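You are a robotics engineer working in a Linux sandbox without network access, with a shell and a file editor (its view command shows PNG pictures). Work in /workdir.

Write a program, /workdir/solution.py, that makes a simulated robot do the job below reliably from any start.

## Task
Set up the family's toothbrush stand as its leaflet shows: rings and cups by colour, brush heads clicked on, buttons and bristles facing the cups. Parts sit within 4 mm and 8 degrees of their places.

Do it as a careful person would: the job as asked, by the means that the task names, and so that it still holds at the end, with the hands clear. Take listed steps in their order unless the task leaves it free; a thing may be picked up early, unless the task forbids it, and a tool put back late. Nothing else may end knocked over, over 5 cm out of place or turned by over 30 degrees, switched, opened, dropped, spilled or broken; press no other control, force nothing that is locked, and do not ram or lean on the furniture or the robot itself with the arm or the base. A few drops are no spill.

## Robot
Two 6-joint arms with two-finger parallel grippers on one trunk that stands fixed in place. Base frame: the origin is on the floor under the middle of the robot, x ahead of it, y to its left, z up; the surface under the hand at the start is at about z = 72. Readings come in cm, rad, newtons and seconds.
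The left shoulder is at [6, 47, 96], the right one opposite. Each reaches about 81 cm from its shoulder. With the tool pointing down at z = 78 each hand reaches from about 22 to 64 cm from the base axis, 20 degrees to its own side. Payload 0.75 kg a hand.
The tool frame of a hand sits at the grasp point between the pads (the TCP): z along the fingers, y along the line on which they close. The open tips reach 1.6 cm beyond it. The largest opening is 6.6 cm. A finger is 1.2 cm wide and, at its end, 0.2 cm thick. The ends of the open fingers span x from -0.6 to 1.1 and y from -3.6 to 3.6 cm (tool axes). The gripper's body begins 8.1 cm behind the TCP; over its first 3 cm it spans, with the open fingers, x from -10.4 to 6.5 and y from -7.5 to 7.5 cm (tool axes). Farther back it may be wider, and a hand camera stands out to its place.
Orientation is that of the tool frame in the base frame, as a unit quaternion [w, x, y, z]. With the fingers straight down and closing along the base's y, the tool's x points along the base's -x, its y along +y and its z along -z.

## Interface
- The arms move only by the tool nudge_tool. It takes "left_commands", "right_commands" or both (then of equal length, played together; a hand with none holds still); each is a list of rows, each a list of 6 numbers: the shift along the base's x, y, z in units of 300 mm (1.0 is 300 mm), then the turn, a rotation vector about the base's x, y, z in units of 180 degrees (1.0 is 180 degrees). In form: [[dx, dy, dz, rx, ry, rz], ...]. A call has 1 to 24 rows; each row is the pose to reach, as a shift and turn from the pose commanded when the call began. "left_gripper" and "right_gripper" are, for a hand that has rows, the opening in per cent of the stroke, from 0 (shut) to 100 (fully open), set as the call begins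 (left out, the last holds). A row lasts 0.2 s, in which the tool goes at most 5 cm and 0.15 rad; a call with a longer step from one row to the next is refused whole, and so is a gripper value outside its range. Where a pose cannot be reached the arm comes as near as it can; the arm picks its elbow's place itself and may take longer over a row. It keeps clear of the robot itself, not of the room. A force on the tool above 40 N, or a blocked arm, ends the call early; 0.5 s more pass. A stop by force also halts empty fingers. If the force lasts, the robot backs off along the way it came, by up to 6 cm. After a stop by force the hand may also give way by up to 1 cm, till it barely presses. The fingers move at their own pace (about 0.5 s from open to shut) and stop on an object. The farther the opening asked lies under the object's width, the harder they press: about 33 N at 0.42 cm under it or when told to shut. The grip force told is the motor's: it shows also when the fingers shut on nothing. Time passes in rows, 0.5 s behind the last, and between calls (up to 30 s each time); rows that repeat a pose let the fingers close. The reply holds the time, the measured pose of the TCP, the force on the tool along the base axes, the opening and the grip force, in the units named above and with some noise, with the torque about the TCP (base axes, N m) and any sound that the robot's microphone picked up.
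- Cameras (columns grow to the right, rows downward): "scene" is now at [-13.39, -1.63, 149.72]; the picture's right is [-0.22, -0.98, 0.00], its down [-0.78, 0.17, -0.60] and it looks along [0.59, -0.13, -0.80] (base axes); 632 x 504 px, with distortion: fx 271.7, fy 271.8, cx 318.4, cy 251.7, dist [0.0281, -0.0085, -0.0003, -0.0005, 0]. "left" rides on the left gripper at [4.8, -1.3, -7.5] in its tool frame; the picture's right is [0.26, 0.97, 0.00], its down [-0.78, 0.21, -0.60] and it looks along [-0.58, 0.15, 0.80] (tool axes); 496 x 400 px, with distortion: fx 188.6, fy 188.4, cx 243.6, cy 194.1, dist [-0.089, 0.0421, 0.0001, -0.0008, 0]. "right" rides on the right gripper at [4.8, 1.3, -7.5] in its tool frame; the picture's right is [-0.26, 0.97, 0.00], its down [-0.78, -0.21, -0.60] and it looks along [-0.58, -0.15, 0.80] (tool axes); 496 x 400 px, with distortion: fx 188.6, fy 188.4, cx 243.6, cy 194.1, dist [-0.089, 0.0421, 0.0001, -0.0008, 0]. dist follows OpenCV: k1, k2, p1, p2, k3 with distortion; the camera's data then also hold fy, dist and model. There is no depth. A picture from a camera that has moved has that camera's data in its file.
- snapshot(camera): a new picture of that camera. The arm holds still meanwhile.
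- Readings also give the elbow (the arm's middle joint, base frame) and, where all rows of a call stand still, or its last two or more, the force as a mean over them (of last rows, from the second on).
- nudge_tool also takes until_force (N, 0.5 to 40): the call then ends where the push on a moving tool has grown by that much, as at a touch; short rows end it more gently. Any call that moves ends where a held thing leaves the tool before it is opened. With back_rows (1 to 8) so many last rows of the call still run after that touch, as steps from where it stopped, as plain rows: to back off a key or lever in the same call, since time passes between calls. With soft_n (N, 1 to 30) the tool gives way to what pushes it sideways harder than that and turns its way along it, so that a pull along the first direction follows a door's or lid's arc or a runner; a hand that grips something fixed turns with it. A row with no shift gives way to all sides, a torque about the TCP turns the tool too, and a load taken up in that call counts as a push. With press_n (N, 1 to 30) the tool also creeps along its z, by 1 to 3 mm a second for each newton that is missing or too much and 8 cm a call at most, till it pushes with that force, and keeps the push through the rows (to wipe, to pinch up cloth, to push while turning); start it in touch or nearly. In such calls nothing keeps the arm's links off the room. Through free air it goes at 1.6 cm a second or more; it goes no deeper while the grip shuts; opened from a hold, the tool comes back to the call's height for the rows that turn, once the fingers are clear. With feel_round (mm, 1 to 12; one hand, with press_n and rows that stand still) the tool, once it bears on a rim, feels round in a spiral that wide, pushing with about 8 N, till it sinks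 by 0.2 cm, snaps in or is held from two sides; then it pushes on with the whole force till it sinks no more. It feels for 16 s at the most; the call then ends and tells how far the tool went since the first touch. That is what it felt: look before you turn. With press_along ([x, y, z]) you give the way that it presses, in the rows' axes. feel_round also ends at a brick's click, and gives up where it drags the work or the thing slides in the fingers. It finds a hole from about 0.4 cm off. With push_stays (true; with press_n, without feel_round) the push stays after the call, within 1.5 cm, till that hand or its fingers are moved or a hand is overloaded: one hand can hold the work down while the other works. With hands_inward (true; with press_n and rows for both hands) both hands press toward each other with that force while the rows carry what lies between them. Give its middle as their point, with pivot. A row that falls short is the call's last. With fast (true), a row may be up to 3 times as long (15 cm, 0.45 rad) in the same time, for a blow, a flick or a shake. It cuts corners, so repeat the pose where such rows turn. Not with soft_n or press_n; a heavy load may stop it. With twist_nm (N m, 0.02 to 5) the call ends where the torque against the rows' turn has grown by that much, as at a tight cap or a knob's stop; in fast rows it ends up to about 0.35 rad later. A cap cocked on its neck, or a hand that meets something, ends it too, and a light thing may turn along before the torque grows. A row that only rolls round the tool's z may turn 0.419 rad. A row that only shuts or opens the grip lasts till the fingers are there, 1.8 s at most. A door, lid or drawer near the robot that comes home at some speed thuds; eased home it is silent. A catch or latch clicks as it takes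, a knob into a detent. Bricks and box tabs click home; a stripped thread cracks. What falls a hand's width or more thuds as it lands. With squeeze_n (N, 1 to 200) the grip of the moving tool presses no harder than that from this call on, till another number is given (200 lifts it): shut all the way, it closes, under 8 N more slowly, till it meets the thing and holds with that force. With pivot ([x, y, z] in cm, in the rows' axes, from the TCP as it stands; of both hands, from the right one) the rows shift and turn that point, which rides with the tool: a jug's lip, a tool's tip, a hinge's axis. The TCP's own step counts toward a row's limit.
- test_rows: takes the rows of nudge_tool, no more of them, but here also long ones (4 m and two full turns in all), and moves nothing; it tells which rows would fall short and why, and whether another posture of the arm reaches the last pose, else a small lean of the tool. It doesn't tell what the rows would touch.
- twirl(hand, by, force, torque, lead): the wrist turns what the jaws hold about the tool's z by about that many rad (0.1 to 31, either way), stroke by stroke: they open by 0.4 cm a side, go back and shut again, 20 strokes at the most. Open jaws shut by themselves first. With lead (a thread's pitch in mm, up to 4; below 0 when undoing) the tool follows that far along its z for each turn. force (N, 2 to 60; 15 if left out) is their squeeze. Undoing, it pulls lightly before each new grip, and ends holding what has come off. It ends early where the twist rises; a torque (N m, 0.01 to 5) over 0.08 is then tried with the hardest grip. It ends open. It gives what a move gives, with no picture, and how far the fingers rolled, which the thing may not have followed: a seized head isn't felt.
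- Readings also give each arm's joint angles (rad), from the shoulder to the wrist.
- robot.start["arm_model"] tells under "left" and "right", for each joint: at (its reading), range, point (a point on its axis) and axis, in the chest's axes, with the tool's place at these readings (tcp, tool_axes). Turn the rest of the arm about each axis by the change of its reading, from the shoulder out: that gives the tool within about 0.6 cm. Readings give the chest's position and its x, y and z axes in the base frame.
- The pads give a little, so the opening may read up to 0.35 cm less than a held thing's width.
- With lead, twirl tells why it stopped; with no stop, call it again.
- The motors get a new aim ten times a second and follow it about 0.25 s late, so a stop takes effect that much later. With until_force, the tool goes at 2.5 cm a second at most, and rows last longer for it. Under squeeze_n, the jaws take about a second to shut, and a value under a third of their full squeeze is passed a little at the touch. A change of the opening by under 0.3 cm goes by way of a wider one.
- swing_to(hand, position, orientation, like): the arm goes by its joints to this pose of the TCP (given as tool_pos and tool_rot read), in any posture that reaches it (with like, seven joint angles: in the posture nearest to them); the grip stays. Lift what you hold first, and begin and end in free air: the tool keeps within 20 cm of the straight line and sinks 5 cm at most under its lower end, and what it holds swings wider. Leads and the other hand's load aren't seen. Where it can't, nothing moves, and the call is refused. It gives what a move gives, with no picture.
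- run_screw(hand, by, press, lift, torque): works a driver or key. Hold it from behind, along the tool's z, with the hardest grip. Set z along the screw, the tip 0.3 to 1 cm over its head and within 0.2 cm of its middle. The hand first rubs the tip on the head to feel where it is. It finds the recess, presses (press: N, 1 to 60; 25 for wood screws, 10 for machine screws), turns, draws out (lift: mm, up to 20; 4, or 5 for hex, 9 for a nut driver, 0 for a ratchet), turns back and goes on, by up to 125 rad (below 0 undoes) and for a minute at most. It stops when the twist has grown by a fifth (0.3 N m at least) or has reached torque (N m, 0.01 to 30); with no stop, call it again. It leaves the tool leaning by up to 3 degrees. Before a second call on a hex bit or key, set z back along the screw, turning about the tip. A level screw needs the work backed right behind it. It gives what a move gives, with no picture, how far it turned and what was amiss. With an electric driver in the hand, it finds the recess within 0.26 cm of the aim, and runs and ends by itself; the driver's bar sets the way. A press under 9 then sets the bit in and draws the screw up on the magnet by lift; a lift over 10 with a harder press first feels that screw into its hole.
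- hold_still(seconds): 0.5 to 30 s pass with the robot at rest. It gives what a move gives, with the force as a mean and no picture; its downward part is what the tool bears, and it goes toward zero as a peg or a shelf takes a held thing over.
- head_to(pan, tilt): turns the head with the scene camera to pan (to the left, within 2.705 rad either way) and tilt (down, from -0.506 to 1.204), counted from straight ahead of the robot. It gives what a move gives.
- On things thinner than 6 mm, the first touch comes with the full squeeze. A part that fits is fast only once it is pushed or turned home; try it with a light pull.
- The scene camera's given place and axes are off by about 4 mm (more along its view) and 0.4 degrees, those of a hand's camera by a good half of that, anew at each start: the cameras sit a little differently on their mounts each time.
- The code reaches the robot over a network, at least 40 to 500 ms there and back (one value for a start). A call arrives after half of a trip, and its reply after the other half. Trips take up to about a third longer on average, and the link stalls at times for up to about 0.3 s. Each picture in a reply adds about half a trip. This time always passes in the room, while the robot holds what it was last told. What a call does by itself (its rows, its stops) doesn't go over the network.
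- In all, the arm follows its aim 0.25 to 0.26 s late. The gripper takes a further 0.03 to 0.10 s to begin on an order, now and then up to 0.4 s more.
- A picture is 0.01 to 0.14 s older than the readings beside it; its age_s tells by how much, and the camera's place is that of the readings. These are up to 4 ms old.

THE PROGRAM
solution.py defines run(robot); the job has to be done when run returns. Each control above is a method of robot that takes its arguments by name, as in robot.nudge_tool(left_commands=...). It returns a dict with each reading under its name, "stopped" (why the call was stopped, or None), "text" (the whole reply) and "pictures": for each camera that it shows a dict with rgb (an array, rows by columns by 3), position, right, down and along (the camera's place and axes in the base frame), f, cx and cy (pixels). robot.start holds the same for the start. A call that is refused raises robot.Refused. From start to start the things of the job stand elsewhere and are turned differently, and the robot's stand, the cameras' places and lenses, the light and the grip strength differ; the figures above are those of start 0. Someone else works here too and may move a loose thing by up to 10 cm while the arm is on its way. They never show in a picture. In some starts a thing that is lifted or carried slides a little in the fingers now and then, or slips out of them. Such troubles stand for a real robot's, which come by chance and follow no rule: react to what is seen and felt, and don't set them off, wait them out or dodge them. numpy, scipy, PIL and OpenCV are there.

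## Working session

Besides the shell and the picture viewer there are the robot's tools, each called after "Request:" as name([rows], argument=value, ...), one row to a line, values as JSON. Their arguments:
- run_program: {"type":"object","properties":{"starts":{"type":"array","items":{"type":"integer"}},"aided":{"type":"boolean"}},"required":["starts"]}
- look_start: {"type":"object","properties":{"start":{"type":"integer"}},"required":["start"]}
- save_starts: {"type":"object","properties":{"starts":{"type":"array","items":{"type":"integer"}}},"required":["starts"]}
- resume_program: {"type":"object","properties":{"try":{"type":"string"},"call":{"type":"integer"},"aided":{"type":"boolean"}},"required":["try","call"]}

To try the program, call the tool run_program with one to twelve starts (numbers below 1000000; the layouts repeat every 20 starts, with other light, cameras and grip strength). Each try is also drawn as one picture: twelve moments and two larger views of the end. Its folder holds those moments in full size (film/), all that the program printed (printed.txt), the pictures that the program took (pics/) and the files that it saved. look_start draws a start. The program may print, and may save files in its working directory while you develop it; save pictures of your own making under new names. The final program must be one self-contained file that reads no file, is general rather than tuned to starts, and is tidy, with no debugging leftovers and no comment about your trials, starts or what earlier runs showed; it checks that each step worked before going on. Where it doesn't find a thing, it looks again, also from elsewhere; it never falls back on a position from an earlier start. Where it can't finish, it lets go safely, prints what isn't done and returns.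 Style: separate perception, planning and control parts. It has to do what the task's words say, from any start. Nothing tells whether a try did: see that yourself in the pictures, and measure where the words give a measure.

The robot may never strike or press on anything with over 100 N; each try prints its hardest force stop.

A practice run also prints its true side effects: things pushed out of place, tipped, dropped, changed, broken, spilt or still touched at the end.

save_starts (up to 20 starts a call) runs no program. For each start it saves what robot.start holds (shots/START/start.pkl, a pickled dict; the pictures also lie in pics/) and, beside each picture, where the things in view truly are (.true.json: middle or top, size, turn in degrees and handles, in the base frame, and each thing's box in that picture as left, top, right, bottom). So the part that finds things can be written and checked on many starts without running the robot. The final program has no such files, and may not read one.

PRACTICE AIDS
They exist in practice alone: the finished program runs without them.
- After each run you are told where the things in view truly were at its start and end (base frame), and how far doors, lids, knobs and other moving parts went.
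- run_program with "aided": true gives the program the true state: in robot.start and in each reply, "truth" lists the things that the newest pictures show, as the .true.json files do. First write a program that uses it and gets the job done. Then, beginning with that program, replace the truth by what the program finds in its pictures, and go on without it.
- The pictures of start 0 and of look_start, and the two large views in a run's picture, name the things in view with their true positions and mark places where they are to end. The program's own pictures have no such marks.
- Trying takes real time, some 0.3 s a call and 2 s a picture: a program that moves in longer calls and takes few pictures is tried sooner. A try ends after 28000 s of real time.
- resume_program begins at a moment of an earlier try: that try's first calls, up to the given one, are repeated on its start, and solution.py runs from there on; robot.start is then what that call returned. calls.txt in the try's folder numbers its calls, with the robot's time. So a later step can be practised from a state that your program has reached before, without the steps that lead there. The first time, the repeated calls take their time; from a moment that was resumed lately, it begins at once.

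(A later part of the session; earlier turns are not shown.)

```bash
cd /workdir; wc -l src/*.py; cat src/h_task.py
```

```text
    15 src/a_head.py
   177 src/b_geometry.py
   375 src/bb_shapes.py
   229 src/c_camera.py
   202 src/d_fit.py
   401 src/e_find.py
   458 src/f_plan.py
   219 src/g_control.py
   531 src/h_task.py
  2607 total


# ======================================================================================
# The job: moving about, looking, handling the parts, and the order of it all
# ======================================================================================

# Hand poses for the left arm (x, y, z, heading, tilt, roll), and the shifts by which one survey differs from the next.
SURVEY = [(58, 15, 98, -90, 40, 180), (63, 24, 100, -55, 45, 180), (47, 19, 98, -60, 45, 180), (41, 24, 100, -40, -15, 45),
          (49, 39, 98, -100, 30, 0), (48, 41, 98, 70, 10, 180), (43, 13, 97, -10, 40, 180), (38, 39, 98, -95, -10, 0),
          (26, 25, 98, 15, 20, 90)]
SURVEY_SHIFTS = [(0, 0, 0), (0, 0, 2), (-3, 3, 3), (2, 5, 2)]
PARKED = (30, 42, 100, -35, 10, 0)
STEPS = [(shape, place) for shape in (HANDLE, RING, HEAD, TUBE, CUP) for place in ((0,) if shape is TUBE else (1, 2, 0, 3))]


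class Mover:
    """Takes the arms about, round all that is in the way."""

    def __init__(self, rig, world):
        self.rig, self.world = rig, world

    def visit(self, arm, goals, space=None):
        """Takes an arm to the first of some joint angles to which there is a way; tells whether there was one."""
        space = space or Space(self.world, arm, self.rig.other(arm))
        for goal in goals:
            route = space.route(goal, arm.opening, arm.part and (arm.part.shape, arm.in_hand))
            if route is not None:
                for waypoints, pace in route:
                    self.rig.travel({arm: waypoints}, pace)
                return True
        return False

    def go(self, arm, goal):
        if not np.isfinite(goal).all() or not self.visit(arm, [goal]):
            raise Trouble(f"no way was found for the {arm.side} arm")

    def go_to(self, arm, tool):
        self.go(arm, arm.chain.solve(tool))

    def go_over(self, arm, tool):
        self.go(arm, Space(self.world, arm).over(arm.chain.solve(tool)))

    def parked(self, arm):
        return np.abs(arm.joints - arm.stance(*PARKED)).max() < 0.08

    def park(self, *arms):
        for arm in arms:
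            if not self.parked(arm):
                self.go(arm, arm.stance(*PARKED))


class Scout:
    """Takes the pictures that keep what is known of the table true."""

    def __init__(self, rig, world, mover):
        self.rig, self.world, self.mover, self.arms = rig, world, mover, rig.arms
        self.shifts = itertools.chain(SURVEY_SHIFTS[:1], itertools.cycle(SURVEY_SHIFTS[1:]))

    def look(self, arm=None):
        view = self.rig.look(arm)
        view.screens = [screen for other in self.arms if other is not arm for screen in other.screens(near=bool(arm))]
        return view

    def looks(self, arms):
        """Views from some arms; how they lie to the first one is only roughly known."""
        views = [self.look(arm) for arm in arms]
        for view in views[1:]:
            view.doubt = 0.25
        return views

    def open_up(self, arm):
        if arm.opening < STROKE - 0.3:
            self.rig.grip(arm, STROKE)

    def survey(self):
        """Views of the whole table, from other places than the last time; the head's comes last."""
        views, shift = [self.look(arm) for arm in self.arms], np.r_[next(self.shifts), 0, 0, 0]
        for stance in SURVEY:
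            self.rig.travel({arm: [arm.stance(*stance + shift)] for arm in self.arms})
            views += [self.look(arm) for arm in self.arms]
        self.rig.travel({arm: [arm.stance(*PARKED)] for arm in self.arms})
        return views + [self.look(arm) for arm in self.arms] + [self.look()]

    def get_bearings(self):
        """Calibrates the cameras and finds the stand and the parts."""
        views = self.survey()
        calibration = Calibration([arm.eye for arm in self.arms] + [self.rig.head])
        for view in views:
            calibration.add(view)
        calibration.solve()
        for view in views:
            view.screens = []
        balance_colours(views)
        find_stand(self.world, views)
        self.take_stock(views)
        self.world.pins = np.array([p.pose[:3, 3] for p in self.world.known() if p.shape is HEAD]).reshape(-1, 3)

    def search(self):
        """Looks over the whole table again."""
        self.mover.park(*self.arms)
        for arm in self.arms:
            self.open_up(arm)
        self.take_stock(self.survey())

    def take_stock(self, views):
        find_parts(self.world, views)
        self.miss(views[-1:])
        self.rig.thud = False
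        for part in self.world.known():
            part.views = best_views(views, part.pose, RING, [self.world], 4) if part.shape is RING and not part.seated else []
        dump(self, "survey")  #DBG

    def miss(self, views):
        """The loose parts that don't show where they were.  Unless one is then found elsewhere, it is just faint."""
        parts = gone(self.world, [part for part in self.world.known() if not part.seated and not part.faint], views)
        for part in parts:
            part.faint = True
        return parts

    def glance(self, arm):
        """Makes sure that no loose part has left its spot; gives the arm's view."""
        view = self.look(arm)
        for part in self.miss([view, self.look()]):
            raise Doubt(f"the {part} isn't seen where it was")
        return view

    def watch(self, arm, goal):
        """Brings the other arm's camera to the place of the part that this arm holds; gives the arms that see it."""
        other = self.rig.other(arm)
        space, options = plan_watch(self.world, arm, other, goal)
        if not self.mover.visit(other, [q for _, q in options], space):
            return [arm]
        self.open_up(other)
        return [arm, other]

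    def inspect(self, parts, front):
        """Close views of parts whose fronts have this bearing."""
        views = []
        for side in (-1, 1):
            options = [(cost + 1.5 * self.mover.parked(arm), arm, q) for arm in self.arms
                       for cost, q in plan_front_view(self.world, arm, parts, front, side)]
            for _, arm, q in sorted(options, key=lambda option: option[0]):
                self.mover.park(self.rig.other(arm))
                if self.mover.visit(arm, [q]):
                    self.open_up(arm)
                    views.append(self.look(arm))
                    break
        return views

    def study(self, part):
        """Finds finely how a standing part is turned, going round it if its front isn't where it seemed to be."""
        front = yaw_of(part.pose)
        for _ in range(3 if lean_of(part.pose) < 0.2 else 0):
            views = self.inspect([part], front)
            fit = locate(self.world, part, part.pose, views)
            print("   study %.2f mark %.2f views %d" % (fit.support, fit.mark, len(views)), (fit.pose - part.pose)[:3, 3].round(2), "yaw %.1f -> %.1f" % tuple(np.degrees([yaw_of(part.pose), yaw_of(fit.pose)])), DEBUG["t"], len(DEBUG["recorder"].log))  #DBG
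            if fit.support < 0.33 and gone(self.world, [part], views):
                raise Doubt(f"the {part} isn't seen where it was")
            shown = fit.support > 0.33 and fit.mark > 0.4
            part.pose = fit.pose if shown else part.pose
            part.studied = shown and abs(wrap(yaw_of(fit.pose) - front)) < rad(30)
            if part.studied:
                return
            front = yaw_of(fit.pose) if shown else front + rad(120)

    def check(self, part, views=()):
        """Finds out whether a part sits in its place, and how it and those stacked with it are turned."""
        world = self.world
        stack = world.stack(part)
        fronts = [] if part.shape is CUP and len(views) > 1 else self.inspect(stack, yaw_of(world.goal(part)))
        for each in stack if fronts or views else ():
            fit, goal = locate_seated(world, each, fronts + list(views)), world.goal(each)
            print("   seat", each, "%.2f mark %.2f n %d fronts %d" % (fit.support, fit.mark, fit.count, len(fronts)), "aside %.2f above %.2f lean %.1f turn %.1f" % tuple(misfit(each.shape, fit.pose, goal) * np.array([1, 1, 57.3, 57.3])), DEBUG["t"], len(DEBUG["recorder"].log))  #DBG
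            trusted = each.seated or each.clicked
            if each.shape.mark and fronts and fit.mark < 0.3 and not trusted:
                fit.pose = fit.pose @ upright((0, 0, 0), rad(120) - misfit(each.shape, fit.pose, goal).turned)
            seen = fit.merit > 0.38 or trusted and (fit.merit > 0.3 or fit.count < 30)
            slack = 1 if not trusted else 2 if each.shape is CUP else 3
            each.seated = seen and sits(each.shape, fit.pose, goal, slack)
            upheld = each.seated and (each.clicked or each.shape is not HEAD)
            each.pose = upright(goal[:3, 3], yaw_of(fit.pose)) if upheld else fit.pose
            if not each.seated:
                world.unseat(each)
                if not seen:
                    raise Doubt(f"the {each} isn't seen in its place")
                return


class Worker:
    """Picks parts up, and puts them down or in their places."""

    # When a part doesn't go into its place: by how many leeways it is aimed farther along the hand's line of sight.
    HUNT = (0, 0, 1, -1, 2, -2)

    def __init__(self, rig, world, mover, scout):
        self.rig, self.world, self.mover, self.scout = rig, world, mover, scout

    def approach(self, arm, part, access):
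        """Brings the open hand before a part, and makes sure of where that is; gives its pose as it lies to the hand."""
        ready = shifted(part.pose @ access.grasp, access.away)
        self.mover.park(self.rig.other(arm))
        self.mover.go_over(arm, ready)
        self.rig.grip(arm, access.opening)
        views = [self.scout.glance(arm)]
        self.mover.go_to(arm, ready)
        views.append(self.scout.glance(arm))
        fit = locate_near(self.world, part, views[-1])
        miss = misfit(part.shape, fit.pose, part.pose)
        print("   seen %.2f n %d" % (fit.support, fit.count), (fit.pose - part.pose)[:3, 3].round(2), "lean %.1f" % np.degrees(miss.lean), DEBUG["t"], len(DEBUG["recorder"].log))  #DBG
        if fit.support < 0.25 or miss.lean > 0.25 and part.shape is not RING:
            raise Doubt(f"the {part} isn't where it was")
        part.pose = fit.pose
        if miss.aside > 0.7 or miss.lean > 0.25:
            raise Trouble(f"the {part} has moved")
        if part.shape is RING: print("   farther", farther(self.world, part, views).round(2))  #DBG
        return shifted(part.pose, farther(self.world, part, views)) if part.shape is RING else part.pose

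    def grasp(self, arm, shape, width):
        """Shuts the fingers, on a ring gently at first; tells whether they then hold something of this width."""
        if shape is RING:
            self.rig.grip(arm, 0, 6)
            print("   gently", arm.opening)  #DBG
            if arm.opening < width - 0.3:
                return False
        self.rig.grip(arm, 0, GRIPS[shape].squeeze)
        return -0.6 < arm.opening - width < 0.35

    def take(self, arm, part, access):
        """Closes the fingers on a part where it rests."""
        pose = self.approach(arm, part, access)
        tool = pose @ access.grasp
        aim = shifted(tool, -UP * 0.25 * (part.shape is RING))
        self.rig.straight(arm, shifted(aim, access.away * 0.25))
        for near_enough in (0, 0.2, 0.35):
            if separation(aim, arm.tool) > near_enough:
                self.rig.straight(arm, aim, 0.5, free=False)
        in_hand = inverse(arm.tool) @ pose
        in_hand[1, 3] = inverse(access.grasp)[1, 3]
        print("   at grasp", (difference(aim, arm.tool)[:3] * 10).round(1))  #DBG
        reached = min(separation(tool, arm.tool), separation(aim, arm.tool)) < 0.4
        held = reached and self.grasp(arm, part.shape, width_at(part.shape, access.grasp))
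        print("   gripped", arm.opening, round(width_at(part.shape, access.grasp), 2), (difference(aim, arm.tool)[:3] * 10).round(1), len(DEBUG["recorder"].log))  #DBG
        if not held:
            part.misses.append(tool)
            self.release(arm, access)
            raise Doubt(f"the {part} wasn't gripped")
        arm.part, arm.in_hand, arm.gripped, part.views = part, in_hand, in_hand, []

    def release(self, arm, access):
        arm.part = None
        self.rig.grip(arm, access.opening)
        self.rig.straight(arm, shifted(arm.tool, access.away))

    def check_hold(self, arm, views=None):
        """Makes sure that the part is still in the hand, and finds how it lies there; tells whether it was seen."""
        part = arm.part
        if arm.opening < 0.25:
            raise Doubt(f"the {part} slipped out of the fingers")
        views = views or [self.scout.look(arm)]
        fit, slid = locate_held(self.world, part, arm.tool, arm.gripped, views)
        change = difference(inverse(arm.tool) @ fit.pose, arm.in_hand)  #DBG
        print("   held %.2f n %d spread %.2f" % (fit.support, fit.count, fit.spread), change[:3].round(2), np.degrees(change[3:]).round(1), arm.opening, "slid" * slid, " ".join("%.2f" % f.support for f in DEBUG["slides"]))  #DBG
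        if fit.support < 0.33:
            return False
        part.pose = fit.pose
        if slid:
            arm.gripped = inverse(arm.tool) @ fit.pose
        if part.shape is HEAD and (roll := roll_of_held(fit.pose, views[0])) is not None:
            print("   roll %.1f" % np.degrees(roll))  #DBG
            turn = upright((0, 0, 0), 0.45 * roll)
            part.pose, part.studied, arm.gripped = fit.pose @ turn, True, arm.gripped @ turn
        arm.in_hand = inverse(arm.tool) @ part.pose
        return True

    def set_down(self, plan):
        """Puts the held part on the tray."""
        arm, part = plan.arm, plan.part
        self.mover.go_to(arm, shifted(tool_for(arm, plan.goal, plan.goal @ plan.place.grasp), UP * 2.5))
        tippy = part.shape not in (RING, CUP) and lean_of(plan.goal) < 0.1
        self.check_hold(arm, self.scout.looks(self.scout.watch(arm, plan.goal) if tippy else [arm]))
        tool = tool_for(arm, plan.goal, arm.tool)
        self.rig.straight(arm, shifted(tool, UP * 0.5), 0.5)
        self.rig.straight(arm, shifted(tool, -UP * 0.25), 0.3, free=False)
        pose = tool @ arm.in_hand
        self.release(arm, plan.place)
        fit = locate(self.world, part, pose, [self.scout.look(arm)], front=False)
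        print("   staged %.2f" % fit.support, (fit.pose - pose)[:3, 3].round(2), DEBUG["t"], len(DEBUG["recorder"].log))  #DBG
        part.pose = fit.pose
        if fit.support < 0.38:
            raise Doubt(f"the {part} isn't seen where it was put")

    def align(self, arm, watchers, hover):
        """Holds the part straight over its place, as the cameras see both; gives that place."""
        part = arm.part
        for _ in range(4):
            goal, views, borne = locate_goal(self.world, part, self.scout.looks(watchers))
            seen = self.check_hold(arm, views)
            miss = misfit(part.shape, part.pose, shifted(goal, hover))
            print("   hover aside %.2f above %.2f lean %.1f turn %.1f" % tuple(miss * np.array([1, 1, 57.3, 57.3])), DEBUG["t"], len(DEBUG["recorder"].log))  #DBG
            if seen and borne and (np.abs(miss) < [0.3, 0.4, 0.05, 0.035]).all():
                break
            self.rig.straight(arm, shifted(tool_for(arm, goal, arm.tool), hover), 0.5)
        if not borne:
            self.world.unseat(self.world.bearer(part))
            raise Doubt(f"the handle for the {part} isn't seen in its place")
        if not seen:
            raise Trouble(f"the {part} isn't seen in the hand")
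        if miss.aside > 0.7 or miss.above > 0.8:
            raise Trouble(f"the {part} can't be brought over its place")
        return goal

    def insert(self, arm, goal):
        """Lowers the held part into or onto its place; tells whether it got there."""
        part, rig = arm.part, self.rig
        depth = GRIPS[part.shape].depth

        def left():
            return part.pose[2, 3] - goal[2, 3]

        if part.shape is RING:
            depth, tool = NECK_TOP - SHOULDER, tool_for(arm, goal, arm.tool)
            rig.straight(arm, shifted(tool, UP * (depth + 0.4)), 0.4)
            rig.straight(arm, shifted(tool, UP * (depth - 0.7)), 0.3, free=False)
        else:
            rig.glide(arm, arm.in_hand[:3, 3], goal[:3, 3] + UP * (depth + 0.05))
        if left() > depth - 0.33 and misfit(part.shape, part.pose, goal).aside < 0.3:
            rig.shift(arm, [-UP * 0.2, -UP * 0.4])
            print("   again", ((part.pose - goal)[:3, 3] * 10).round(1), arm.force)  #DBG
        if left() > depth - 0.33:
            return False
        if left() > -0.3 and not part.clicked:
            rig.straight(arm, shifted(arm.tool, -UP * (left() + 0.3)), 0.3, free=False)
        print("   down", ((part.pose - goal)[:3, 3] * 10).round(1), arm.force, DEBUG["t"], len(DEBUG["recorder"].log))  #DBG
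        return left() < 0.45

    def click(self, arm, goal):
        """Presses the held head ever harder till it clicks; tells whether it gave as it does on the handle's shaft."""
        part, astray = arm.part, False
        for force in self.rig.presses(arm, arm.in_hand[:3, 3], () if part.clicked else (4, 8, 12, 15, 18, 22)):
            sunk = goal[2, 3] - part.pose[2, 3]
            astray = force <= 8 and sunk > 1.0 or force == 8 and sunk < 0.1
            if part.clicked or astray:
                break
        self.rig.ease_off(arm)
        return part.clicked or not astray

    def place(self, plan):
        """Puts the held part in its place."""
        arm, part, rig = plan.arm, plan.part, self.rig
        hover = UP * GRIPS[part.shape].depth + (0.7 * UP if part.shape is RING else -1.2 * arm.slant(plan.goal[:3, 3]))
        tool = shifted(tool_for(arm, plan.goal, plan.goal @ plan.place.grasp), hover)
        self.mover.go_to(arm, shifted(tool, UP * 1.2))
        self.check_hold(arm)
        rig.straight(arm, shifted(tool_for(arm, plan.goal, tool), hover), 0.5)
        watchers = self.scout.watch(arm, plan.goal)
        ahead, drift = unit((plan.goal - arm.tool @ arm.eye.seat)[:3, 3] * LEVEL), np.zeros(3)
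        for leeways in self.HUNT:
            goal = self.align(arm, watchers, hover)
            aim = shifted(goal, ahead * leeways * GRIPS[part.shape].leeway)
            if self.insert(arm, shifted(aim, -drift)) and (not part.studied or self.click(arm, goal)):
                self.release(arm, plan.place)
                return self.scout.check(part, [self.scout.look(watcher) for watcher in watchers])
            drift = np.clip(drift + 0.4 * (part.pose - aim)[:3, 3] * LEVEL, -0.15, 0.15)
            rig.straight(arm, shifted(arm.tool, UP * (goal[2, 3] + hover[2] - part.pose[2, 3])), 0.5, free=False)
            rig.straight(arm, shifted(tool_for(arm, goal, arm.tool), hover), 0.5)
        raise Trouble(f"the {part} doesn't go into its place")

    def put(self, plan):
        (self.place if plan.final else self.set_down)(plan)

    def transfer(self, plan):
        arm, part = plan.arm, plan.part
        self.take(arm, part, plan.pick)
        level, width = part.pose[2, 3], arm.opening
        self.rig.straight(arm, shifted(arm.tool, UP * LIFT), 0.6)
        self.check_hold(arm)
        if part.shape is HANDLE and arm.opening < width - 0.5:
            self.rig.straight(arm, shifted(arm.tool, UP * (level - part.pose[2, 3])), 0.4, free=False)
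            self.release(arm, plan.pick)
            raise Doubt(f"the {part} slid down to its neck")
        self.put(plan)

    def carry_on(self, arm, goal, final):
        """Plans anew for a part that is still in the hand."""
        self.mover.park(self.rig.other(arm))
        self.check_hold(arm)
        plan = Planner(self.world, [arm], arm.part).onward(goal, final and self.world.has_place(arm.part.shape, arm.part.place))
        if not plan:
            raise Trouble(f"there is no room to put the {arm.part} down")
        self.put(plan)

    def let_go(self, arm):
        """Lowers a part that can't be put anywhere else to what is under it."""
        cloud = arm.part.cloud
        try:
            self.rig.straight(arm, shifted(arm.tool, -UP * (cloud[:, 2] - self.world.ground(cloud)).min()), 0.4, free=False)
        finally:
            self.release(arm, Access(0, None, UP * LIFT, min(arm.opening + 1.5, STROKE)))
        raise Doubt("a part had to be let go")

    def adjust(self, part):
        """Turns a seated part in its place, and clicks a head on."""
        turn = turn_wanted(self.world, part)
        plan = plan_turn(self.world, self.rig.arms, part, turn)
        if not plan:
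            raise Trouble(f"the {part} can't be gripped in its place")
        print("adjust", plan.part, part.place, plan.arm.side, "%.1f by %.1f" % (plan.cost, np.degrees(turn)), angles(plan.part.pose @ plan.pick.grasp), DEBUG["t"], len(DEBUG["recorder"].log))  #DBG
        arm = plan.arm
        self.take(arm, plan.part, plan.pick)
        try:
            if turn:
                self.rig.turn(arm, part.pose[:3, 3], turn)
            if part.shape is HEAD and not part.clicked:
                self.click(arm, self.world.goal(part))
        finally:
            self.release(arm, plan.place)
        self.scout.check(part)


class Job:
    """Works through the leaflet's steps, and takes up again what goes wrong."""

    MOVES = 10

    def __init__(self, robot):
        self.rig, self.world = Rig(robot), World()
        self.mover = Mover(self.rig, self.world)
        self.scout = Scout(self.rig, self.world, self.mover)
        self.worker = Worker(self.rig, self.world, self.mover, self.scout)
        self.mishaps, self.unsure, self.moves = (Trouble, robot.Refused, np.linalg.LinAlgError), False, Counter()

    def attempt(self, action, *arguments):
        """Tells whether an action went well.  If not, notes what has to be looked for again."""
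        try:
            action(*arguments)
            return True
        except self.mishaps as mishap:
            print(f"Setback: {mishap}.")
            setback(self)  #DBG
            self.unsure |= isinstance(mishap, Doubt)
        for arm in self.rig.arms:
            if arm.part:
                self.rig.grip(arm, 0, GRIPS[arm.part.shape].squeeze)
                if arm.opening < 0.25:
                    arm.part.pose, arm.part, self.unsure = None, None, True
        return False

    def done(self, shape, place):
        """Whether nothing is left to do about a step.  Once a head is clicked on, turning the brush falls to its step."""
        part = self.world.seated(shape, place)
        if not part or shape is HEAD and not part.clicked:
            return False
        return shape is HANDLE and self.world.stack(part)[-1].clicked or not turn_wanted(self.world, part)

    def advance(self, shape, place):
        """Makes one move toward having a step done."""
        world = self.world
        if self.unsure or self.rig.thud or not (world.seated(shape, place) or candidates(world, shape, place)):
            self.scout.search()
            self.unsure = False
        if world.seated(shape, place):
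            return self.worker.adjust(world.seated(shape, place))
        parts = candidates(world, shape, place)
        if not parts:
            self.moves[shape, place] += 2
            raise Trouble(f"a {shape.kind} isn't found")
        goal = world.goal(parts[0], place)
        if parts[0].place == place and sits(shape, parts[0].pose, goal, 1.5):
            self.scout.check(parts[0])
        if not parts[0].seated:
            plan = plan_step(world, self.rig.arms, parts, goal)
            if plan and plan.final and shape is HEAD:
                self.scout.study(plan.part)
                plan = plan_step(world, self.rig.arms, [plan.part], goal)
            self.carry(plan, parts, place, goal)

    def carry(self, plan, parts, place, goal):
        """Carries out a transfer, and sees to it that the hand is empty afterwards."""
        if not plan:
            self.moves[parts[0].shape, place] += 2
            raise Doubt(f"no grasp is found for the {parts[0]}")
        print(plan.part, place, plan.arm.side, "final" if plan.final else "staged", "%.1f" % plan.cost, angles(plan.part.pose @ plan.pick.grasp), angles(plan.goal @ plan.place.grasp), DEBUG["t"], len(DEBUG["recorder"].log))  #DBG
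        if plan.part in parts:
            self.world.assign(plan.part, place)
        self.attempt(self.worker.transfer, plan)
        for final in (plan.final, False, False):
            if plan.arm.part:
                self.attempt(self.worker.carry_on, plan.arm, goal, final)
        if plan.arm.part:
            self.worker.let_go(plan.arm)

    def work(self, steps):
        """Keeps at the first of the steps that is open and hasn't used up its moves."""
        while todo := [s for s in steps if self.world.has_place(*s) and not self.done(*s) and self.moves[s] < self.MOVES]:
            self.moves[todo[0]] += 1
            self.attempt(self.advance, *todo[0])
            dump(self, "step")  #DBG

    def recheck(self, parts):
        for part in parts:
            if part.seated:
                self.attempt(self.scout.check, part)

    def look_back(self):
        """Looks closely at any part that, from afar, seems to have left its place."""
        self.mover.park(*self.rig.arms)
        self.recheck(gone(self.world, self.world.known(), [self.scout.look()]))

    def do(self):
        """Gives the steps that aren't done."""
        if not any(self.attempt(self.scout.get_bearings) for _ in SURVEY_SHIFTS):
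            return STEPS
        self.unsure = len(self.world.known()) < len(self.world.parts)
        self.work([step for step in STEPS if step[0] is not CUP])
        self.recheck([part for part in self.world.parts if part.shape is HEAD])
        self.work(STEPS)
        self.attempt(self.look_back)
        self.work(STEPS)
        for arm in self.rig.arms:
            self.attempt(self.mover.park, arm)
        dump(self, "end")  #DBG
        return [step for step in STEPS
                if not self.done(*step) or np.abs(turns_due(self.world, self.world.seated(*step))).max() > rad(8)]


def run(robot):
    undone = Job(robot).do()
    for shape, place in undone:
        print(f"Not done: the {shape.kind}" + ("." if shape is TUBE else f" of the {COLOURS[place]} place."))
    if not undone:
        print("The stand is set up.")
```

```bash
cd /workdir; cat src/f_plan.py
```

```text
# ======================================================================================
# Planning
# ======================================================================================

# heights: where on its axis a part is held, best first.  bites: how far along the fingers that point lies.
# spare: how much wider than the part the fingers open.  depth: how far it goes into or onto its place.
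# leeway: how far to the side of its place it still finds its way in.
Grip = namedtuple("Grip", "heights bites spare squeeze depth leeway symmetry")
GRIPS = {HANDLE: Grip((6.0, 4.5, 10.2), (0.3, 0.9), 2.4, 200, 1.7, 0.12, 360),
         RING: Grip((0.9, 0.5), (1.1,), 1.8, 200, 2.65, 0.22, 10),
         HEAD: Grip((1.9, 2.6), (0.5, 1.15, 1.35), 2.4, 200, 0.8, 0.22, 360),
         TUBE: Grip((4.5, 3.4, 6.0), (0.3, 0.9), 2.6, 18, 1.7, 0.12, 180),
         CUP: Grip((6.3, 4.5), (0.3,), 1.2, 18, 0.6, 0.15, 10)}
LIFT, OPEN, BERTH = 3.4, 1.2, 0.45
# The robot's platform, with the berth that the arms give it: the height of its top, and balls along its front edge.
PLATFORM_TOP = 83.0
PLATFORM_EDGE = np.array([(16.5, y, z, 3.3) for y in range(-36, 37, 2) for z in (80, 77)])
Misfit = namedtuple("Misfit", "aside above lean turned")
Access = namedtuple("Access", "cost grasp away opening")
Transfer = namedtuple("Transfer", "cost arm part goal pick place final")


def misfit(shape, pose, goal):
    """How far a part is from a goal: aside, above, leaning, and turned as far as its symmetry lets that show."""
    offset, period = pose[:3, 3] - goal[:3, 3], rad(GRIPS[shape].symmetry)
    turned = (yaw_of(inverse(goal) @ pose) + period / 2) % period - period / 2 if period > 1 else 0.0
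    return Misfit(np.linalg.norm(offset[:2]), offset[2], np.arccos(np.clip(pose[:3, 2] @ goal[:3, 2], -1, 1)), turned)


def sits(shape, pose, goal, slack=1.0):
    """Whether a part is in its place and wants a small turn at the most."""
    limits = np.array([0.35, 0.6 if shape is HEAD else 0.35, rad(12 if shape in (RING, HEAD) else 5), rad(45)])
    return (np.abs(misfit(shape, pose, goal)) < slack * limits).all()


def turns_due(world, part):
    """The turns that a seated part, and what is fixed to it, lack."""
    return np.array([-misfit(each.shape, each.pose, world.goal(each)).turned for each in world.fixed(part)])


def turn_wanted(world, part):
    """By how much a seated part, together with what is fixed to it, should be turned; 0 if it stands as well as need be."""
    turns = turns_due(world, part)
    return 0.0 if np.abs(turns).max() < rad(5.5 if part.clicked else 4) or abs(turns.mean()) < rad(1.5) else turns.mean()


def tool_for(arm, goal, near):
    """The tool pose that has the held part at the goal, turned as near to the tool pose near as symmetry allows."""
    now = near @ arm.in_hand
    yaw = yaw_of(inverse(goal) @ now) - misfit(arm.part.shape, now, goal).turned
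    return goal @ upright((0, 0, 0), yaw) @ inverse(arm.in_hand)


def width_at(shape, grasp):
    """How wide a part is between the fingers of a grasp."""
    depth, width, _ = shape.section_at(apply(grasp, (0.3, 0, 0.6))[2])
    return 2 * np.hypot(depth * grasp[0, 1], width * grasp[1, 1])


@cache
def grasps_of(shape, anyhow=False):
    """Tool poses in a part's frame, what each costs, and its kind: grasps that the part's symmetry makes alike.

    A head may roll as it is gripped, and is best held where the hand's camera faces its bristles.
    Slanting fingers reach past a ring's middle, lest it dart out of them.
    anyhow: the wider choice that will do for shifting a lying part.
    """
    grip, poses, costs, kinds = GRIPS[shape], [], [], {}
    heights = shape.height * np.array([0.35, 0.45, 0.25, 0.55, 0.12]) if anyhow else grip.heights
    tilts = range(30, 160, 12) if anyhow else (0, 15, 25, 35, 42, 50, 58, 66, 75, 90, 105, 120)
    options = itertools.product(enumerate(heights), enumerate(grip.bites), tilts, (0, 180), range(0, 360, 10))
    for (high, height), (deep, bite), tilt, roll, heading in options:
        point = (0.55 * np.sin(rad(tilt)) ** 2 * (shape is RING), 0, height)
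        poses.append(upright(0, rad(heading)) @ make_pose(point, hand_turn(0, rad(tilt), rad(roll))) @ make_pose((-0.3, 0, -bite)))
        askew = min((abs(heading - 180) + roll) / 35, 1) ** 2 * (shape is HEAD)
        costs.append(high + 1.5 * deep + roll / 90 + (2 * high if anyhow else ((tilt - 38) / 22) ** 2 + 4 * askew))
        kinds.setdefault((height, bite, tilt, roll, heading % grip.symmetry), []).append(len(poses) - 1)
    return np.array(poses), np.array(costs), np.array(list(kinds.values()))


def grasps_like(shape, grasp):
    """One grasp and those that the part's symmetry makes alike, in the same form."""
    poses = np.array([upright((0, 0, 0), rad(yaw)) @ grasp for yaw in range(0, 360, GRIPS[shape].symmetry)])
    return poses, np.zeros(len(poses)), np.arange(len(poses))[None]


def arm_balls(chain, q):
    _, points, _ = chain.frames(q)
    centres = np.vstack([np.linspace(chain.shoulder, points[2], 6), np.linspace(points[2], points[4], 8)[1:]])
    return np.c_[centres, np.full(len(centres), 4.0)]


class Space:
    """What one arm has to keep clear of, as balls."""

    def __init__(self, world, arm, other=None, without=(), berth=BERTH):
        self.world, self.arm, self.chain = world, arm, arm.chain
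        points = np.vstack([part.cloud for part in world.known(arm.part, *without)] + [world.clutter])
        self.balls, self.edge = np.vstack([np.c_[points, np.full(len(points), berth)], PLATFORM_EDGE]), world.tray_edge()
        if other:
            self.avoid(np.vstack([Hand(other.tool, other.opening).balls(), arm_balls(other.chain, other.joints)]))

    def avoid(self, balls):
        self.balls = np.vstack([self.balls, balls + [0, 0, 0, 1.5]])

    def apart_from(self, pose, shape):
        """The same space without the top of the handle that a ring or a head at this pose sits on."""
        space = copy.copy(self)
        if shape in (RING, HEAD):
            space.balls = self.balls[np.linalg.norm((self.balls[:, :3] - pose[:3, 3]) / [1.6, 1.6, 3.2], axis=1) > 1]
        return space

    def headroom(self, hand):
        """The room under the hand; the fingertips may come much nearer to the ground than the rest."""
        below = np.where(hand.corners[:, 0] < PLATFORM_EDGE[0, 0], PLATFORM_TOP, self.world.ground(hand.corners, 0.3))
        above = hand.corners[:, 2] - below
        room = np.where(apply(hand.back, hand.corners)[:, 2] > 0, 6 * above - 0.3, above - 0.3).min()
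        near = self.edge[np.linalg.norm(self.edge[:, :3] - hand.tool[:3, 3], axis=1) < 5]
        return min(room, 2.5 * (hand.distance(near[:, :3]) - near[:, 3]).min() - 0.2) if len(near) else room

    def gap(self, q, opening, load=None, target=None):
        """The room round the arm, up to 2 cm.  load: a shape and its pose in the hand.  target: points between the fingers."""
        hand = Hand(self.chain.forward(q), opening)
        gaps = [2.0, self.headroom(hand)]
        local = apply(hand.back, self.balls[:, :3])
        near = (np.abs(local - [-3, 0, -7.2]) - [9.5, 7.5, 8.8]).max(axis=1) < self.balls[:, 3] + 2
        if near.any():
            gaps.append((hand.distance(self.balls[near, :3]) - self.balls[near, 3]).min())
        if target is not None:
            gaps.append((hand.distance(target).min() - 0.15) * 4)
        if load and min(gaps) > 0:
            shape, pose = load[0], hand.tool @ load[1]
            near = np.linalg.norm(self.balls[:, :3] - apply(pose, shape.middle), axis=1) < shape.extent + self.balls[:, 3] + 2
            if near.any():
                gaps.append((shape.distance(apply(inverse(pose), self.balls[near, :3])) - self.balls[near, 3]).min())
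            cloud = apply(pose, shape.cloud)
            gaps.append((cloud[:, 2] - self.world.ground(cloud, 1.0)).min() - 0.3)
        links = arm_balls(self.chain, q)[6:]
        high = self.balls[self.balls[:, 2] + self.balls[:, 3] > links[:, 2].min() - 6]
        if len(high) and min(gaps) > 0:
            gaps.append((cdist(links[:, :3], high[:, :3]) - links[:, 3:] - high[:, 3]).min())
        return min(gaps)

    def line_gap(self, tool, shift, opening, target=None):
        """The least room on a straight way from a tool pose."""
        least = 2.0
        for share in np.linspace(1, 0, int(np.linalg.norm(shift) / 1.2) + 2)[:-1]:
            q = self.chain.solve(shifted(tool, shift * share))
            least = min(least, self.gap(q, opening, target=target) if self.chain.strain(q) < np.inf else -1)
            if least < 0:
                break
        return least

    def access(self, shape, pose, grasp):
        """How the hand gets to a grasp on a part at pose, or away from it; None if it can't."""
        tool, target, width = pose @ grasp, apply(pose, shape.cloud), width_at(shape, grasp)
        if Hand(tool, width).distance(target).min() < -0.22:
            return None
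        q, best = self.chain.solve(tool), None
        opening = min(STROKE, width + GRIPS[shape].spare)
        if self.gap(q, width + 1.0) > self.gap(q, opening) + 0.15 < 0.9:
            opening = min(opening, width + 1.0)
        room = self.gap(q, opening, target=target)
        if room > 0:
            room = min(room, self.line_gap(tool, UP * LIFT, width))
        back = -tool[:3, 2]
        for extra, way in ((0, back), (0.2, UP), (0.3, unit(back * LEVEL + UP * 0.3))) if room > 0 else ():
            away = way * (3.5 + 1.1 * shape.radius)
            least = min(room, self.line_gap(tool, away, opening, target))
            if least > 0 and self.gap(self.chain.solve(shifted(tool, away)), opening, target=target) > 0.5:
                cost = extra + 3 * max(1 - least, 0) ** 2
                best = best if best and best.cost <= cost else Access(cost, grasp, away, opening)
                if least == room:
                    break
        return best

    def raised(self, q, level):
        """The joint angles with the tool lifted to a level, and drawn in as far as that needs."""
        tool = self.chain.forward(q)
        inward = unit((self.chain.shoulder - tool[:3, 3]) * LEVEL)
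        tries = self.chain.solve(np.array([shifted(tool, UP * max(level - tool[2, 3], 0) + inward * d) for d in range(0, 16, 2)]))
        good = tries[self.chain.strain(tries) < np.inf]
        return good[0] if len(good) else q

    def over(self, q):
        """The joint angles with the tool in the open above all that may stand loose on the table."""
        lifted = (self.raised(q, self.world.stand[2, 3] + level) for level in (15, 19, 23))
        return next((high for high in lifted if self.gap(high, STROKE) > OPEN), q)

    def way_out(self, q, opening, load):
        """Joint angles from q along the roomiest straight line into the open; None if there is none."""
        tool, gap = self.chain.forward(q), self.gap(q, opening, load)
        if gap >= OPEN:
            return [q]
        best, merit = None, min(gap, 0.1) - 0.4
        ways = unit(np.array([way for way in itertools.product((0, -1, 1), repeat=3) if any(way)]))
        for way in np.vstack([UP, ways @ tool[:3, :3].T, ways]):
            path, least = [q], np.inf
            for reach in np.arange(0.7, 14, 0.7):
                path.append(self.chain.solve(shifted(tool, way * reach)))
                if not np.abs(path[-1] - path[-2]).max() < 0.2 or self.chain.leeway(path[-1]) < min(0.05, self.chain.leeway(q)):
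                    break
                gap = self.gap(path[-1], opening, load)
                least = min(least, gap - 0.04 * reach)
                if least <= merit:
                    break
                if gap >= OPEN:
                    best, merit = path, least
                    break
        return best

    def route(self, goal, opening, load=None):
        """The way to the goal as stretches of joint waypoints, each with its pace; None if none is found."""
        chain = self.chain
        outward, inward = (self.way_out(q, opening, load) for q in (self.arm.joints, goal))
        if not outward or not inward or self.gap(goal, opening, load) < -0.3:
            return None
        start, end = outward[-1], inward[-1]
        levels = min(chain.forward(q)[2, 3] for q in (start, end)) + np.array([3, 6, 9, 12, 15, 19, 24])

        @cache
        def clear(a, b, room):
            count = int((np.abs(np.subtract(a, b)) * [60, 60, 45, 20, 22, 12]).sum() / 1.5) + 2
            return all(self.gap(q, opening, load) > room for q in np.random.default_rng(0).permutation(np.linspace(a, b, count)))

        def ways():
            yield OPEN - 0.2, []
            for room, level in itertools.product((OPEN - 0.2, 0.6), levels):
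                yield room, [self.raised(start, level), self.raised(end, level)]
            chance = np.random.default_rng(1)
            for _ in range(300):
                first, last = (self.raised(q + chance.normal(size=6) * chance.choice([0, 0.1]), chance.choice(levels)) for q in (start, end))
                middle = self.raised((first + last) / 2 + chance.normal(size=6) * 0.2, chance.choice(levels))
                if max(chain.strain(q) for q in (first, middle, last)) < np.inf:
                    yield 0.6, [first, middle, last]

        for room, way in ways():
            legs = list(itertools.pairwise(tuple(q) for q in [start] + way + [end]))
            if all(clear(a, b, room) for a, b in legs):
                legs = [([np.array(b)], 1.8 if load else 2.4) for a, b in legs if np.abs(np.subtract(a, b)).max() > 1e-3]
                return [leg for leg in [(outward[1:], 1.0)] + legs + [(inward[-2::-1], 1.0)] if leg[0]]
        return None


class Site:
    """The grasps that one arm has on a part at one pose, worked out as they are asked for."""

    def __init__(self, space, shape, pose, grasps, misses=()):
        self.space, self.shape, self.pose, self.known = space.apart_from(pose, shape), shape, pose, {}
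        self.grasps, costs, self.kinds = grasps
        tools, chain = pose @ self.grasps, space.chain
        strain = np.maximum(*(chain.strain(chain.solve(shifted(tools, UP * z))) for z in (0, LIFT + 1.5)))
        slant = np.abs(tools[:, 2, 1])
        self.costs = np.where((slant < 0.4) & (tools[:, 2, 2] < -0.05), strain + costs / 2 + 30 * slant ** 2, np.inf)
        for miss in misses:
            if np.linalg.norm(miss[:3, 3] - apply(pose, shape.middle)) < shape.extent + 1.5:
                self.costs += 5 * np.exp(-((tools - miss)[:, :3, :3] ** 2).sum(axis=(1, 2)) / 0.6)
        self.bounds = self.costs[self.kinds].min(axis=1)

    def best(self, kind):
            best = None
            for i in sorted(self.kinds[kind], key=lambda i: self.costs[i]):
                if self.costs[i] >= (best.cost - 0.1 if best else np.inf):
                    break
                access = self.space.access(self.shape, self.pose, self.grasps[i])
                if access and (not best or access.cost + self.costs[i] < best.cost):
                    best = access._replace(cost=access.cost + self.costs[i])
            self.known[kind] = best
        return self.known[kind]


class Planner:
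    """Plans how to take one part nearer to its place."""

    def __init__(self, world, arms, part, without=(), berth=BERTH):
        self.world, self.part, self.shape = world, part, part.shape
        self.spaces = [Space(world, arm, without=[part, *without], berth=berth) for arm in arms]
        self.here = self.sites(part.pose)

    def sites(self, pose, anyhow=False):
        return [Site(space, self.shape, pose, grasps_of(self.shape, anyhow), self.part.misses) for space in self.spaces]

    def link(self, starts, ends, final=False):
        """The cheapest transfer by one arm between two poses, or None."""
        best = None
        options = [(bound, i, kind) for i in range(len(starts))
                   for kind, bound in enumerate(starts[i].bounds + ends[i].bounds) if bound < np.inf]
        for bound, i, kind in sorted(options):
            if best and bound > best.cost - 0.2:
                break
            pick = starts[i].best(kind)
            place = pick and ends[i].best(kind)
            if place and (not best or pick.cost + place.cost < best.cost):
                best = Transfer(pick.cost + place.cost, starts[i].space.arm, self.part, ends[i].pose, pick, place, final)
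        return best

    def spots(self, toward, pose, count):
        """Free places on the tray for the part in a pose about the origin, roomy ones on the way to a point first."""
        world, half, room = self.world, self.world.tray_size, self.shape.radius
        grid = apply(world.tray, [(x, y, 0) for x in np.arange(-half[0], half[0]) for y in np.arange(-half[1], half[1])])
        spines = grid[:, None] + apply(pose, np.linspace(0 * UP, self.shape.height * UP, 6)) * LEVEL
        things = KDTree(np.vstack([self.spaces[0].balls[:, :3], world.pins])[:, :2])
        free = things.query(spines[..., :2])[0].min(axis=1) - room
        cost = 0.1 * np.linalg.norm(grid - toward, axis=1) + 0.04 * np.linalg.norm(grid - self.part.middle, axis=1) - np.minimum(free, 4.5)
        cost[(free < 1.0) | ((world.inside_tray(spines) < room + 0.8) | world.on_stand(spines, room + 1.5)).any(axis=1)] = np.inf
        for _ in range(count):
            if cost.min() < np.inf:
                spot = grid[cost.argmin()]
                cost[np.linalg.norm(grid - spot, axis=1) < 4] = np.inf
                yield spot

    def standing(self, goal):
        """Poses in which the part may be stood on the tray, turned as nearly as at its goal as can be."""
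        spots = list(self.spots(goal[:3, 3], make_pose(), 10))
        for yaw in sorted(range(-180, 180, 40), key=abs) if GRIPS[self.shape].symmetry > 10 else [0]:
            for spot in spots[:10 if abs(yaw) < 30 else 4]:
                yield upright(spot, yaw_of(goal) + rad(yaw))

    def lying(self, goal):
        """Poses in which the part may be laid on the tray, as it lies now but turned about the vertical."""
        axis = inverse(self.world.tray)[:3, :3] @ self.part.pose[:3, 2]
        for bearing in (90, -90, 60, -60, 120, -120, 30, -30, 0, 150, -150):
            pose = resting(self.shape, rotation(UP * (rad(bearing) - np.arctan2(axis[1], axis[0]))) @ self.part.pose[:3, :3])
            yield from (shifted(pose, spot) for spot in self.spots(goal[:3, 3], pose, 4))

    def direct(self, goal):
        return self.link(self.here, self.sites(goal), final=True)

    def staged(self, goal):
        """A transfer to a pose on the tray from which the goal is easier to reach."""
        there, plans = self.sites(goal), []
        for pose in self.standing(goal):
            sites = self.sites(pose)
            first = self.link(self.here, sites)
            second = first and self.link(sites, there)
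            plans += [first._replace(cost=first.cost + second.cost)] if second else []
            if len(plans) == 3:
                break
        return min(plans, key=lambda plan: plan.cost, default=None)

    def relaid(self, goal):
        """A transfer that lays a lying part so that it can be stood up next."""
        here, ups = self.sites(self.part.pose, True), [self.sites(up) for up in itertools.islice(self.standing(goal), 0, None, 4)]
        for pose in self.lying(goal):
            first, sites = self.link(here, self.sites(pose, True)), self.sites(pose)
            if first and any(self.link(sites, up) for up in ups):
                return first._replace(cost=first.cost + 40)
        return None

    def roundabout(self, goal):
        return self.staged(goal) or (self.relaid(goal) if lean_of(self.part.pose) > 1 else None)

    def aside(self, goal, point):
        """A transfer to a pose on the tray that is well away from a point."""
        poses = (pose for pose in self.standing(shifted(goal, 2 * (self.world.tray[:3, 3] - point)))
                 if np.linalg.norm(pose[:2, 3] - point[:2]) > 12)
        return next(filter(None, (self.link(self.here, self.sites(pose)) for pose in poses)), None)

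    def onward(self, goal, final):
        """Where the first arm can put the part as it now holds it: at the goal, or else anywhere on the tray."""
        space = self.spaces[0]
        grasps = grasps_like(self.shape, inverse(space.arm.in_hand))
        for pose in itertools.chain([goal] * final, self.standing(goal), self.lying(goal) if self.shape is not RING else ()):
            place = Site(space, self.shape, pose, grasps).best(0)
            if place:
                return Transfer(place.cost, space.arm, self.part, pose, None, place, pose is goal)
        return None


def candidates(world, shape, place):
    """The parts that may go to a place, the fittest first: of like parts, those further left go further left."""
    loose = sorted((p for p in world.known() if p.shape is shape and not p.seated and (p.colour == "pale" or p.place == place)),
                   key=lambda p: -p.middle[1])
    rank = sum(not world.seated(shape, i) for i in range(place))
    return sorted(loose, key=lambda p: -1 if p.place == place else abs(loose.index(p) - rank))


def plan_move(world, arms, parts, goal, berth):
    """A move that takes one of the parts toward the goal, one that has fallen or else the fittest; None if there is none."""
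    for planner in (Planner(world, arms, part, berth=berth) for part in parts if len(parts) > 1 and lean_of(part.pose) > 0.5):
        if plan := planner.direct(goal) or planner.roundabout(goal):
            return plan
    planners, plans = [], []
    for rank, part in enumerate(parts):
        planners.append(Planner(world, arms, part, berth=berth))
        plan = planners[-1].direct(goal)
        plans += [plan._replace(cost=plan.cost + 2 * rank)] if plan else []
        if any(plan.cost < 2 * rank + 4 for plan in plans):
            break
    if all(plan.cost > 9 and plan.part.shape is not HEAD for plan in plans):
        plans += filter(None, [planners[0].roundabout(goal)])
    return min(plans, key=lambda plan: plan.cost, default=None)


def plan_step(world, arms, parts, goal):
    """The next move toward having one of the parts at the goal; the hand passes close by other things only if it must."""
    return (plan_move(world, arms, parts, goal, BERTH) or plan_move(world, arms, parts, goal, 0.25)
            or plan_clearing(world, arms, parts[0], goal) or plan_move(world, arms, parts, goal, 0.08))


def plan_turn(world, arms, part, turn):
    """How to turn a seated part in its place, by itself or else by what is fixed to it; None if neither can be gripped."""
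    plans = (Planner(world, arms, each).direct(each.pose @ upright((0, 0, 0), turn)) for each in world.fixed(part))
    return next(filter(None, plans), None)


def plan_clearing(world, arms, part, goal):
    """A move that takes aside a loose part that keeps the hands from this one or from its goal."""
    ends = np.array([part.middle, goal[:3, 3]])
    for other in sorted(world.known(part), key=lambda p: cdist([p.middle], ends).min()):
        if not other.seated and cdist([other.middle], ends).min() < 14:
            planner = Planner(world, arms, part, [other])
            plan = (planner.direct(goal) or planner.roundabout(goal)) and Planner(world, arms, other).aside(goal, part.middle)
            if plan:
                return plan
    return None


def plan_views(space, focus, bearings, points, screens, distances):
    """Joint angles from which an arm's camera sees the points, best first.  bearings: pairs of azimuth and cost."""
    seat, options = space.arm.eye.seat, []
    for (azimuth, cost), distance, elevation in itertools.product(bearings, distances, (15, 27, 40)):
        eye = focus + distance * (rotation(UP * azimuth) @ [np.cos(rad(elevation)), 0, np.sin(rad(elevation))])
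        axes = hand_turn(azimuth + np.pi, rad(76 - elevation))
        options.append((cost + distance / 6 + ((elevation - 25) / 20) ** 2, make_pose(eye - axes @ seat[:3, 3], axes), eye))
    joints = space.chain.solve(np.array([tool for _, tool, _ in options]))
    costs = space.chain.strain(joints) / 3 + [cost for cost, _, _ in options]
    good = []
    for i in np.argsort(costs)[:np.isfinite(costs).sum()]:
        if len(good) < 15 and space.gap(joints[i], STROKE) > OPEN:
            hidden = np.any([screen.hides(points, options[i][2]) for screen in screens], axis=0)
            good.append((costs[i] + 6 * hidden.mean(), i))
    return [(cost, joints[i]) for cost, i in sorted(good)[:3]]


def plan_watch(world, arm, other, goal):
    """The other arm's space, and where its camera sees from the side how the part that this arm holds meets its place."""
    part, space = arm.part, Space(world, other, arm)
    space.avoid(np.c_[part.cloud, np.zeros(len(part.cloud))][::8])
    space.avoid(Hand(tool_for(arm, goal, arm.tool), STROKE).balls())
    focus = goal[:3, 3] + UP * GRIPS[part.shape].depth
    toward = apply(arm.tool, arm.eye.seat[:3, 3]) - focus
    bearings = [(np.arctan2(toward[1], toward[0]) + turn, 4 * (1 - abs(np.sin(turn)))) for turn in rad(np.arange(-150, 151, 15))]
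    points = np.vstack([circle(focus + UP * z, part.shape.radius, 8)[0] for z in (0.1, 1.2)])
    screens = [Hand(arm.tool, arm.opening)] + world.known(part, world.bearer(part))
    return space, plan_views(space, focus, bearings, points, screens, (14, 17, 21, 26, 33))


def plan_front_view(world, arm, parts, front, side):
    """Where an arm's camera sees parts whose fronts have this bearing: from a little to one side, a tube from half-way."""
    points = np.array([apply(part.pose, (part.shape.mark or part.shape).middle) for part in parts])
    aside = 40 if parts[0].shape is TUBE else 12
    bearings = [(front + side * rad(aside + off), (off / 10) ** 2) for off in (0, -8, 8, 16, -16, 24, -24)]
    distances = np.array([14, 17, 21, 26]) + 0.2 * np.ptp(points[:, 2])
    return plan_views(Space(world, arm), points.mean(axis=0), bearings, points, world.known(*parts), distances)
```

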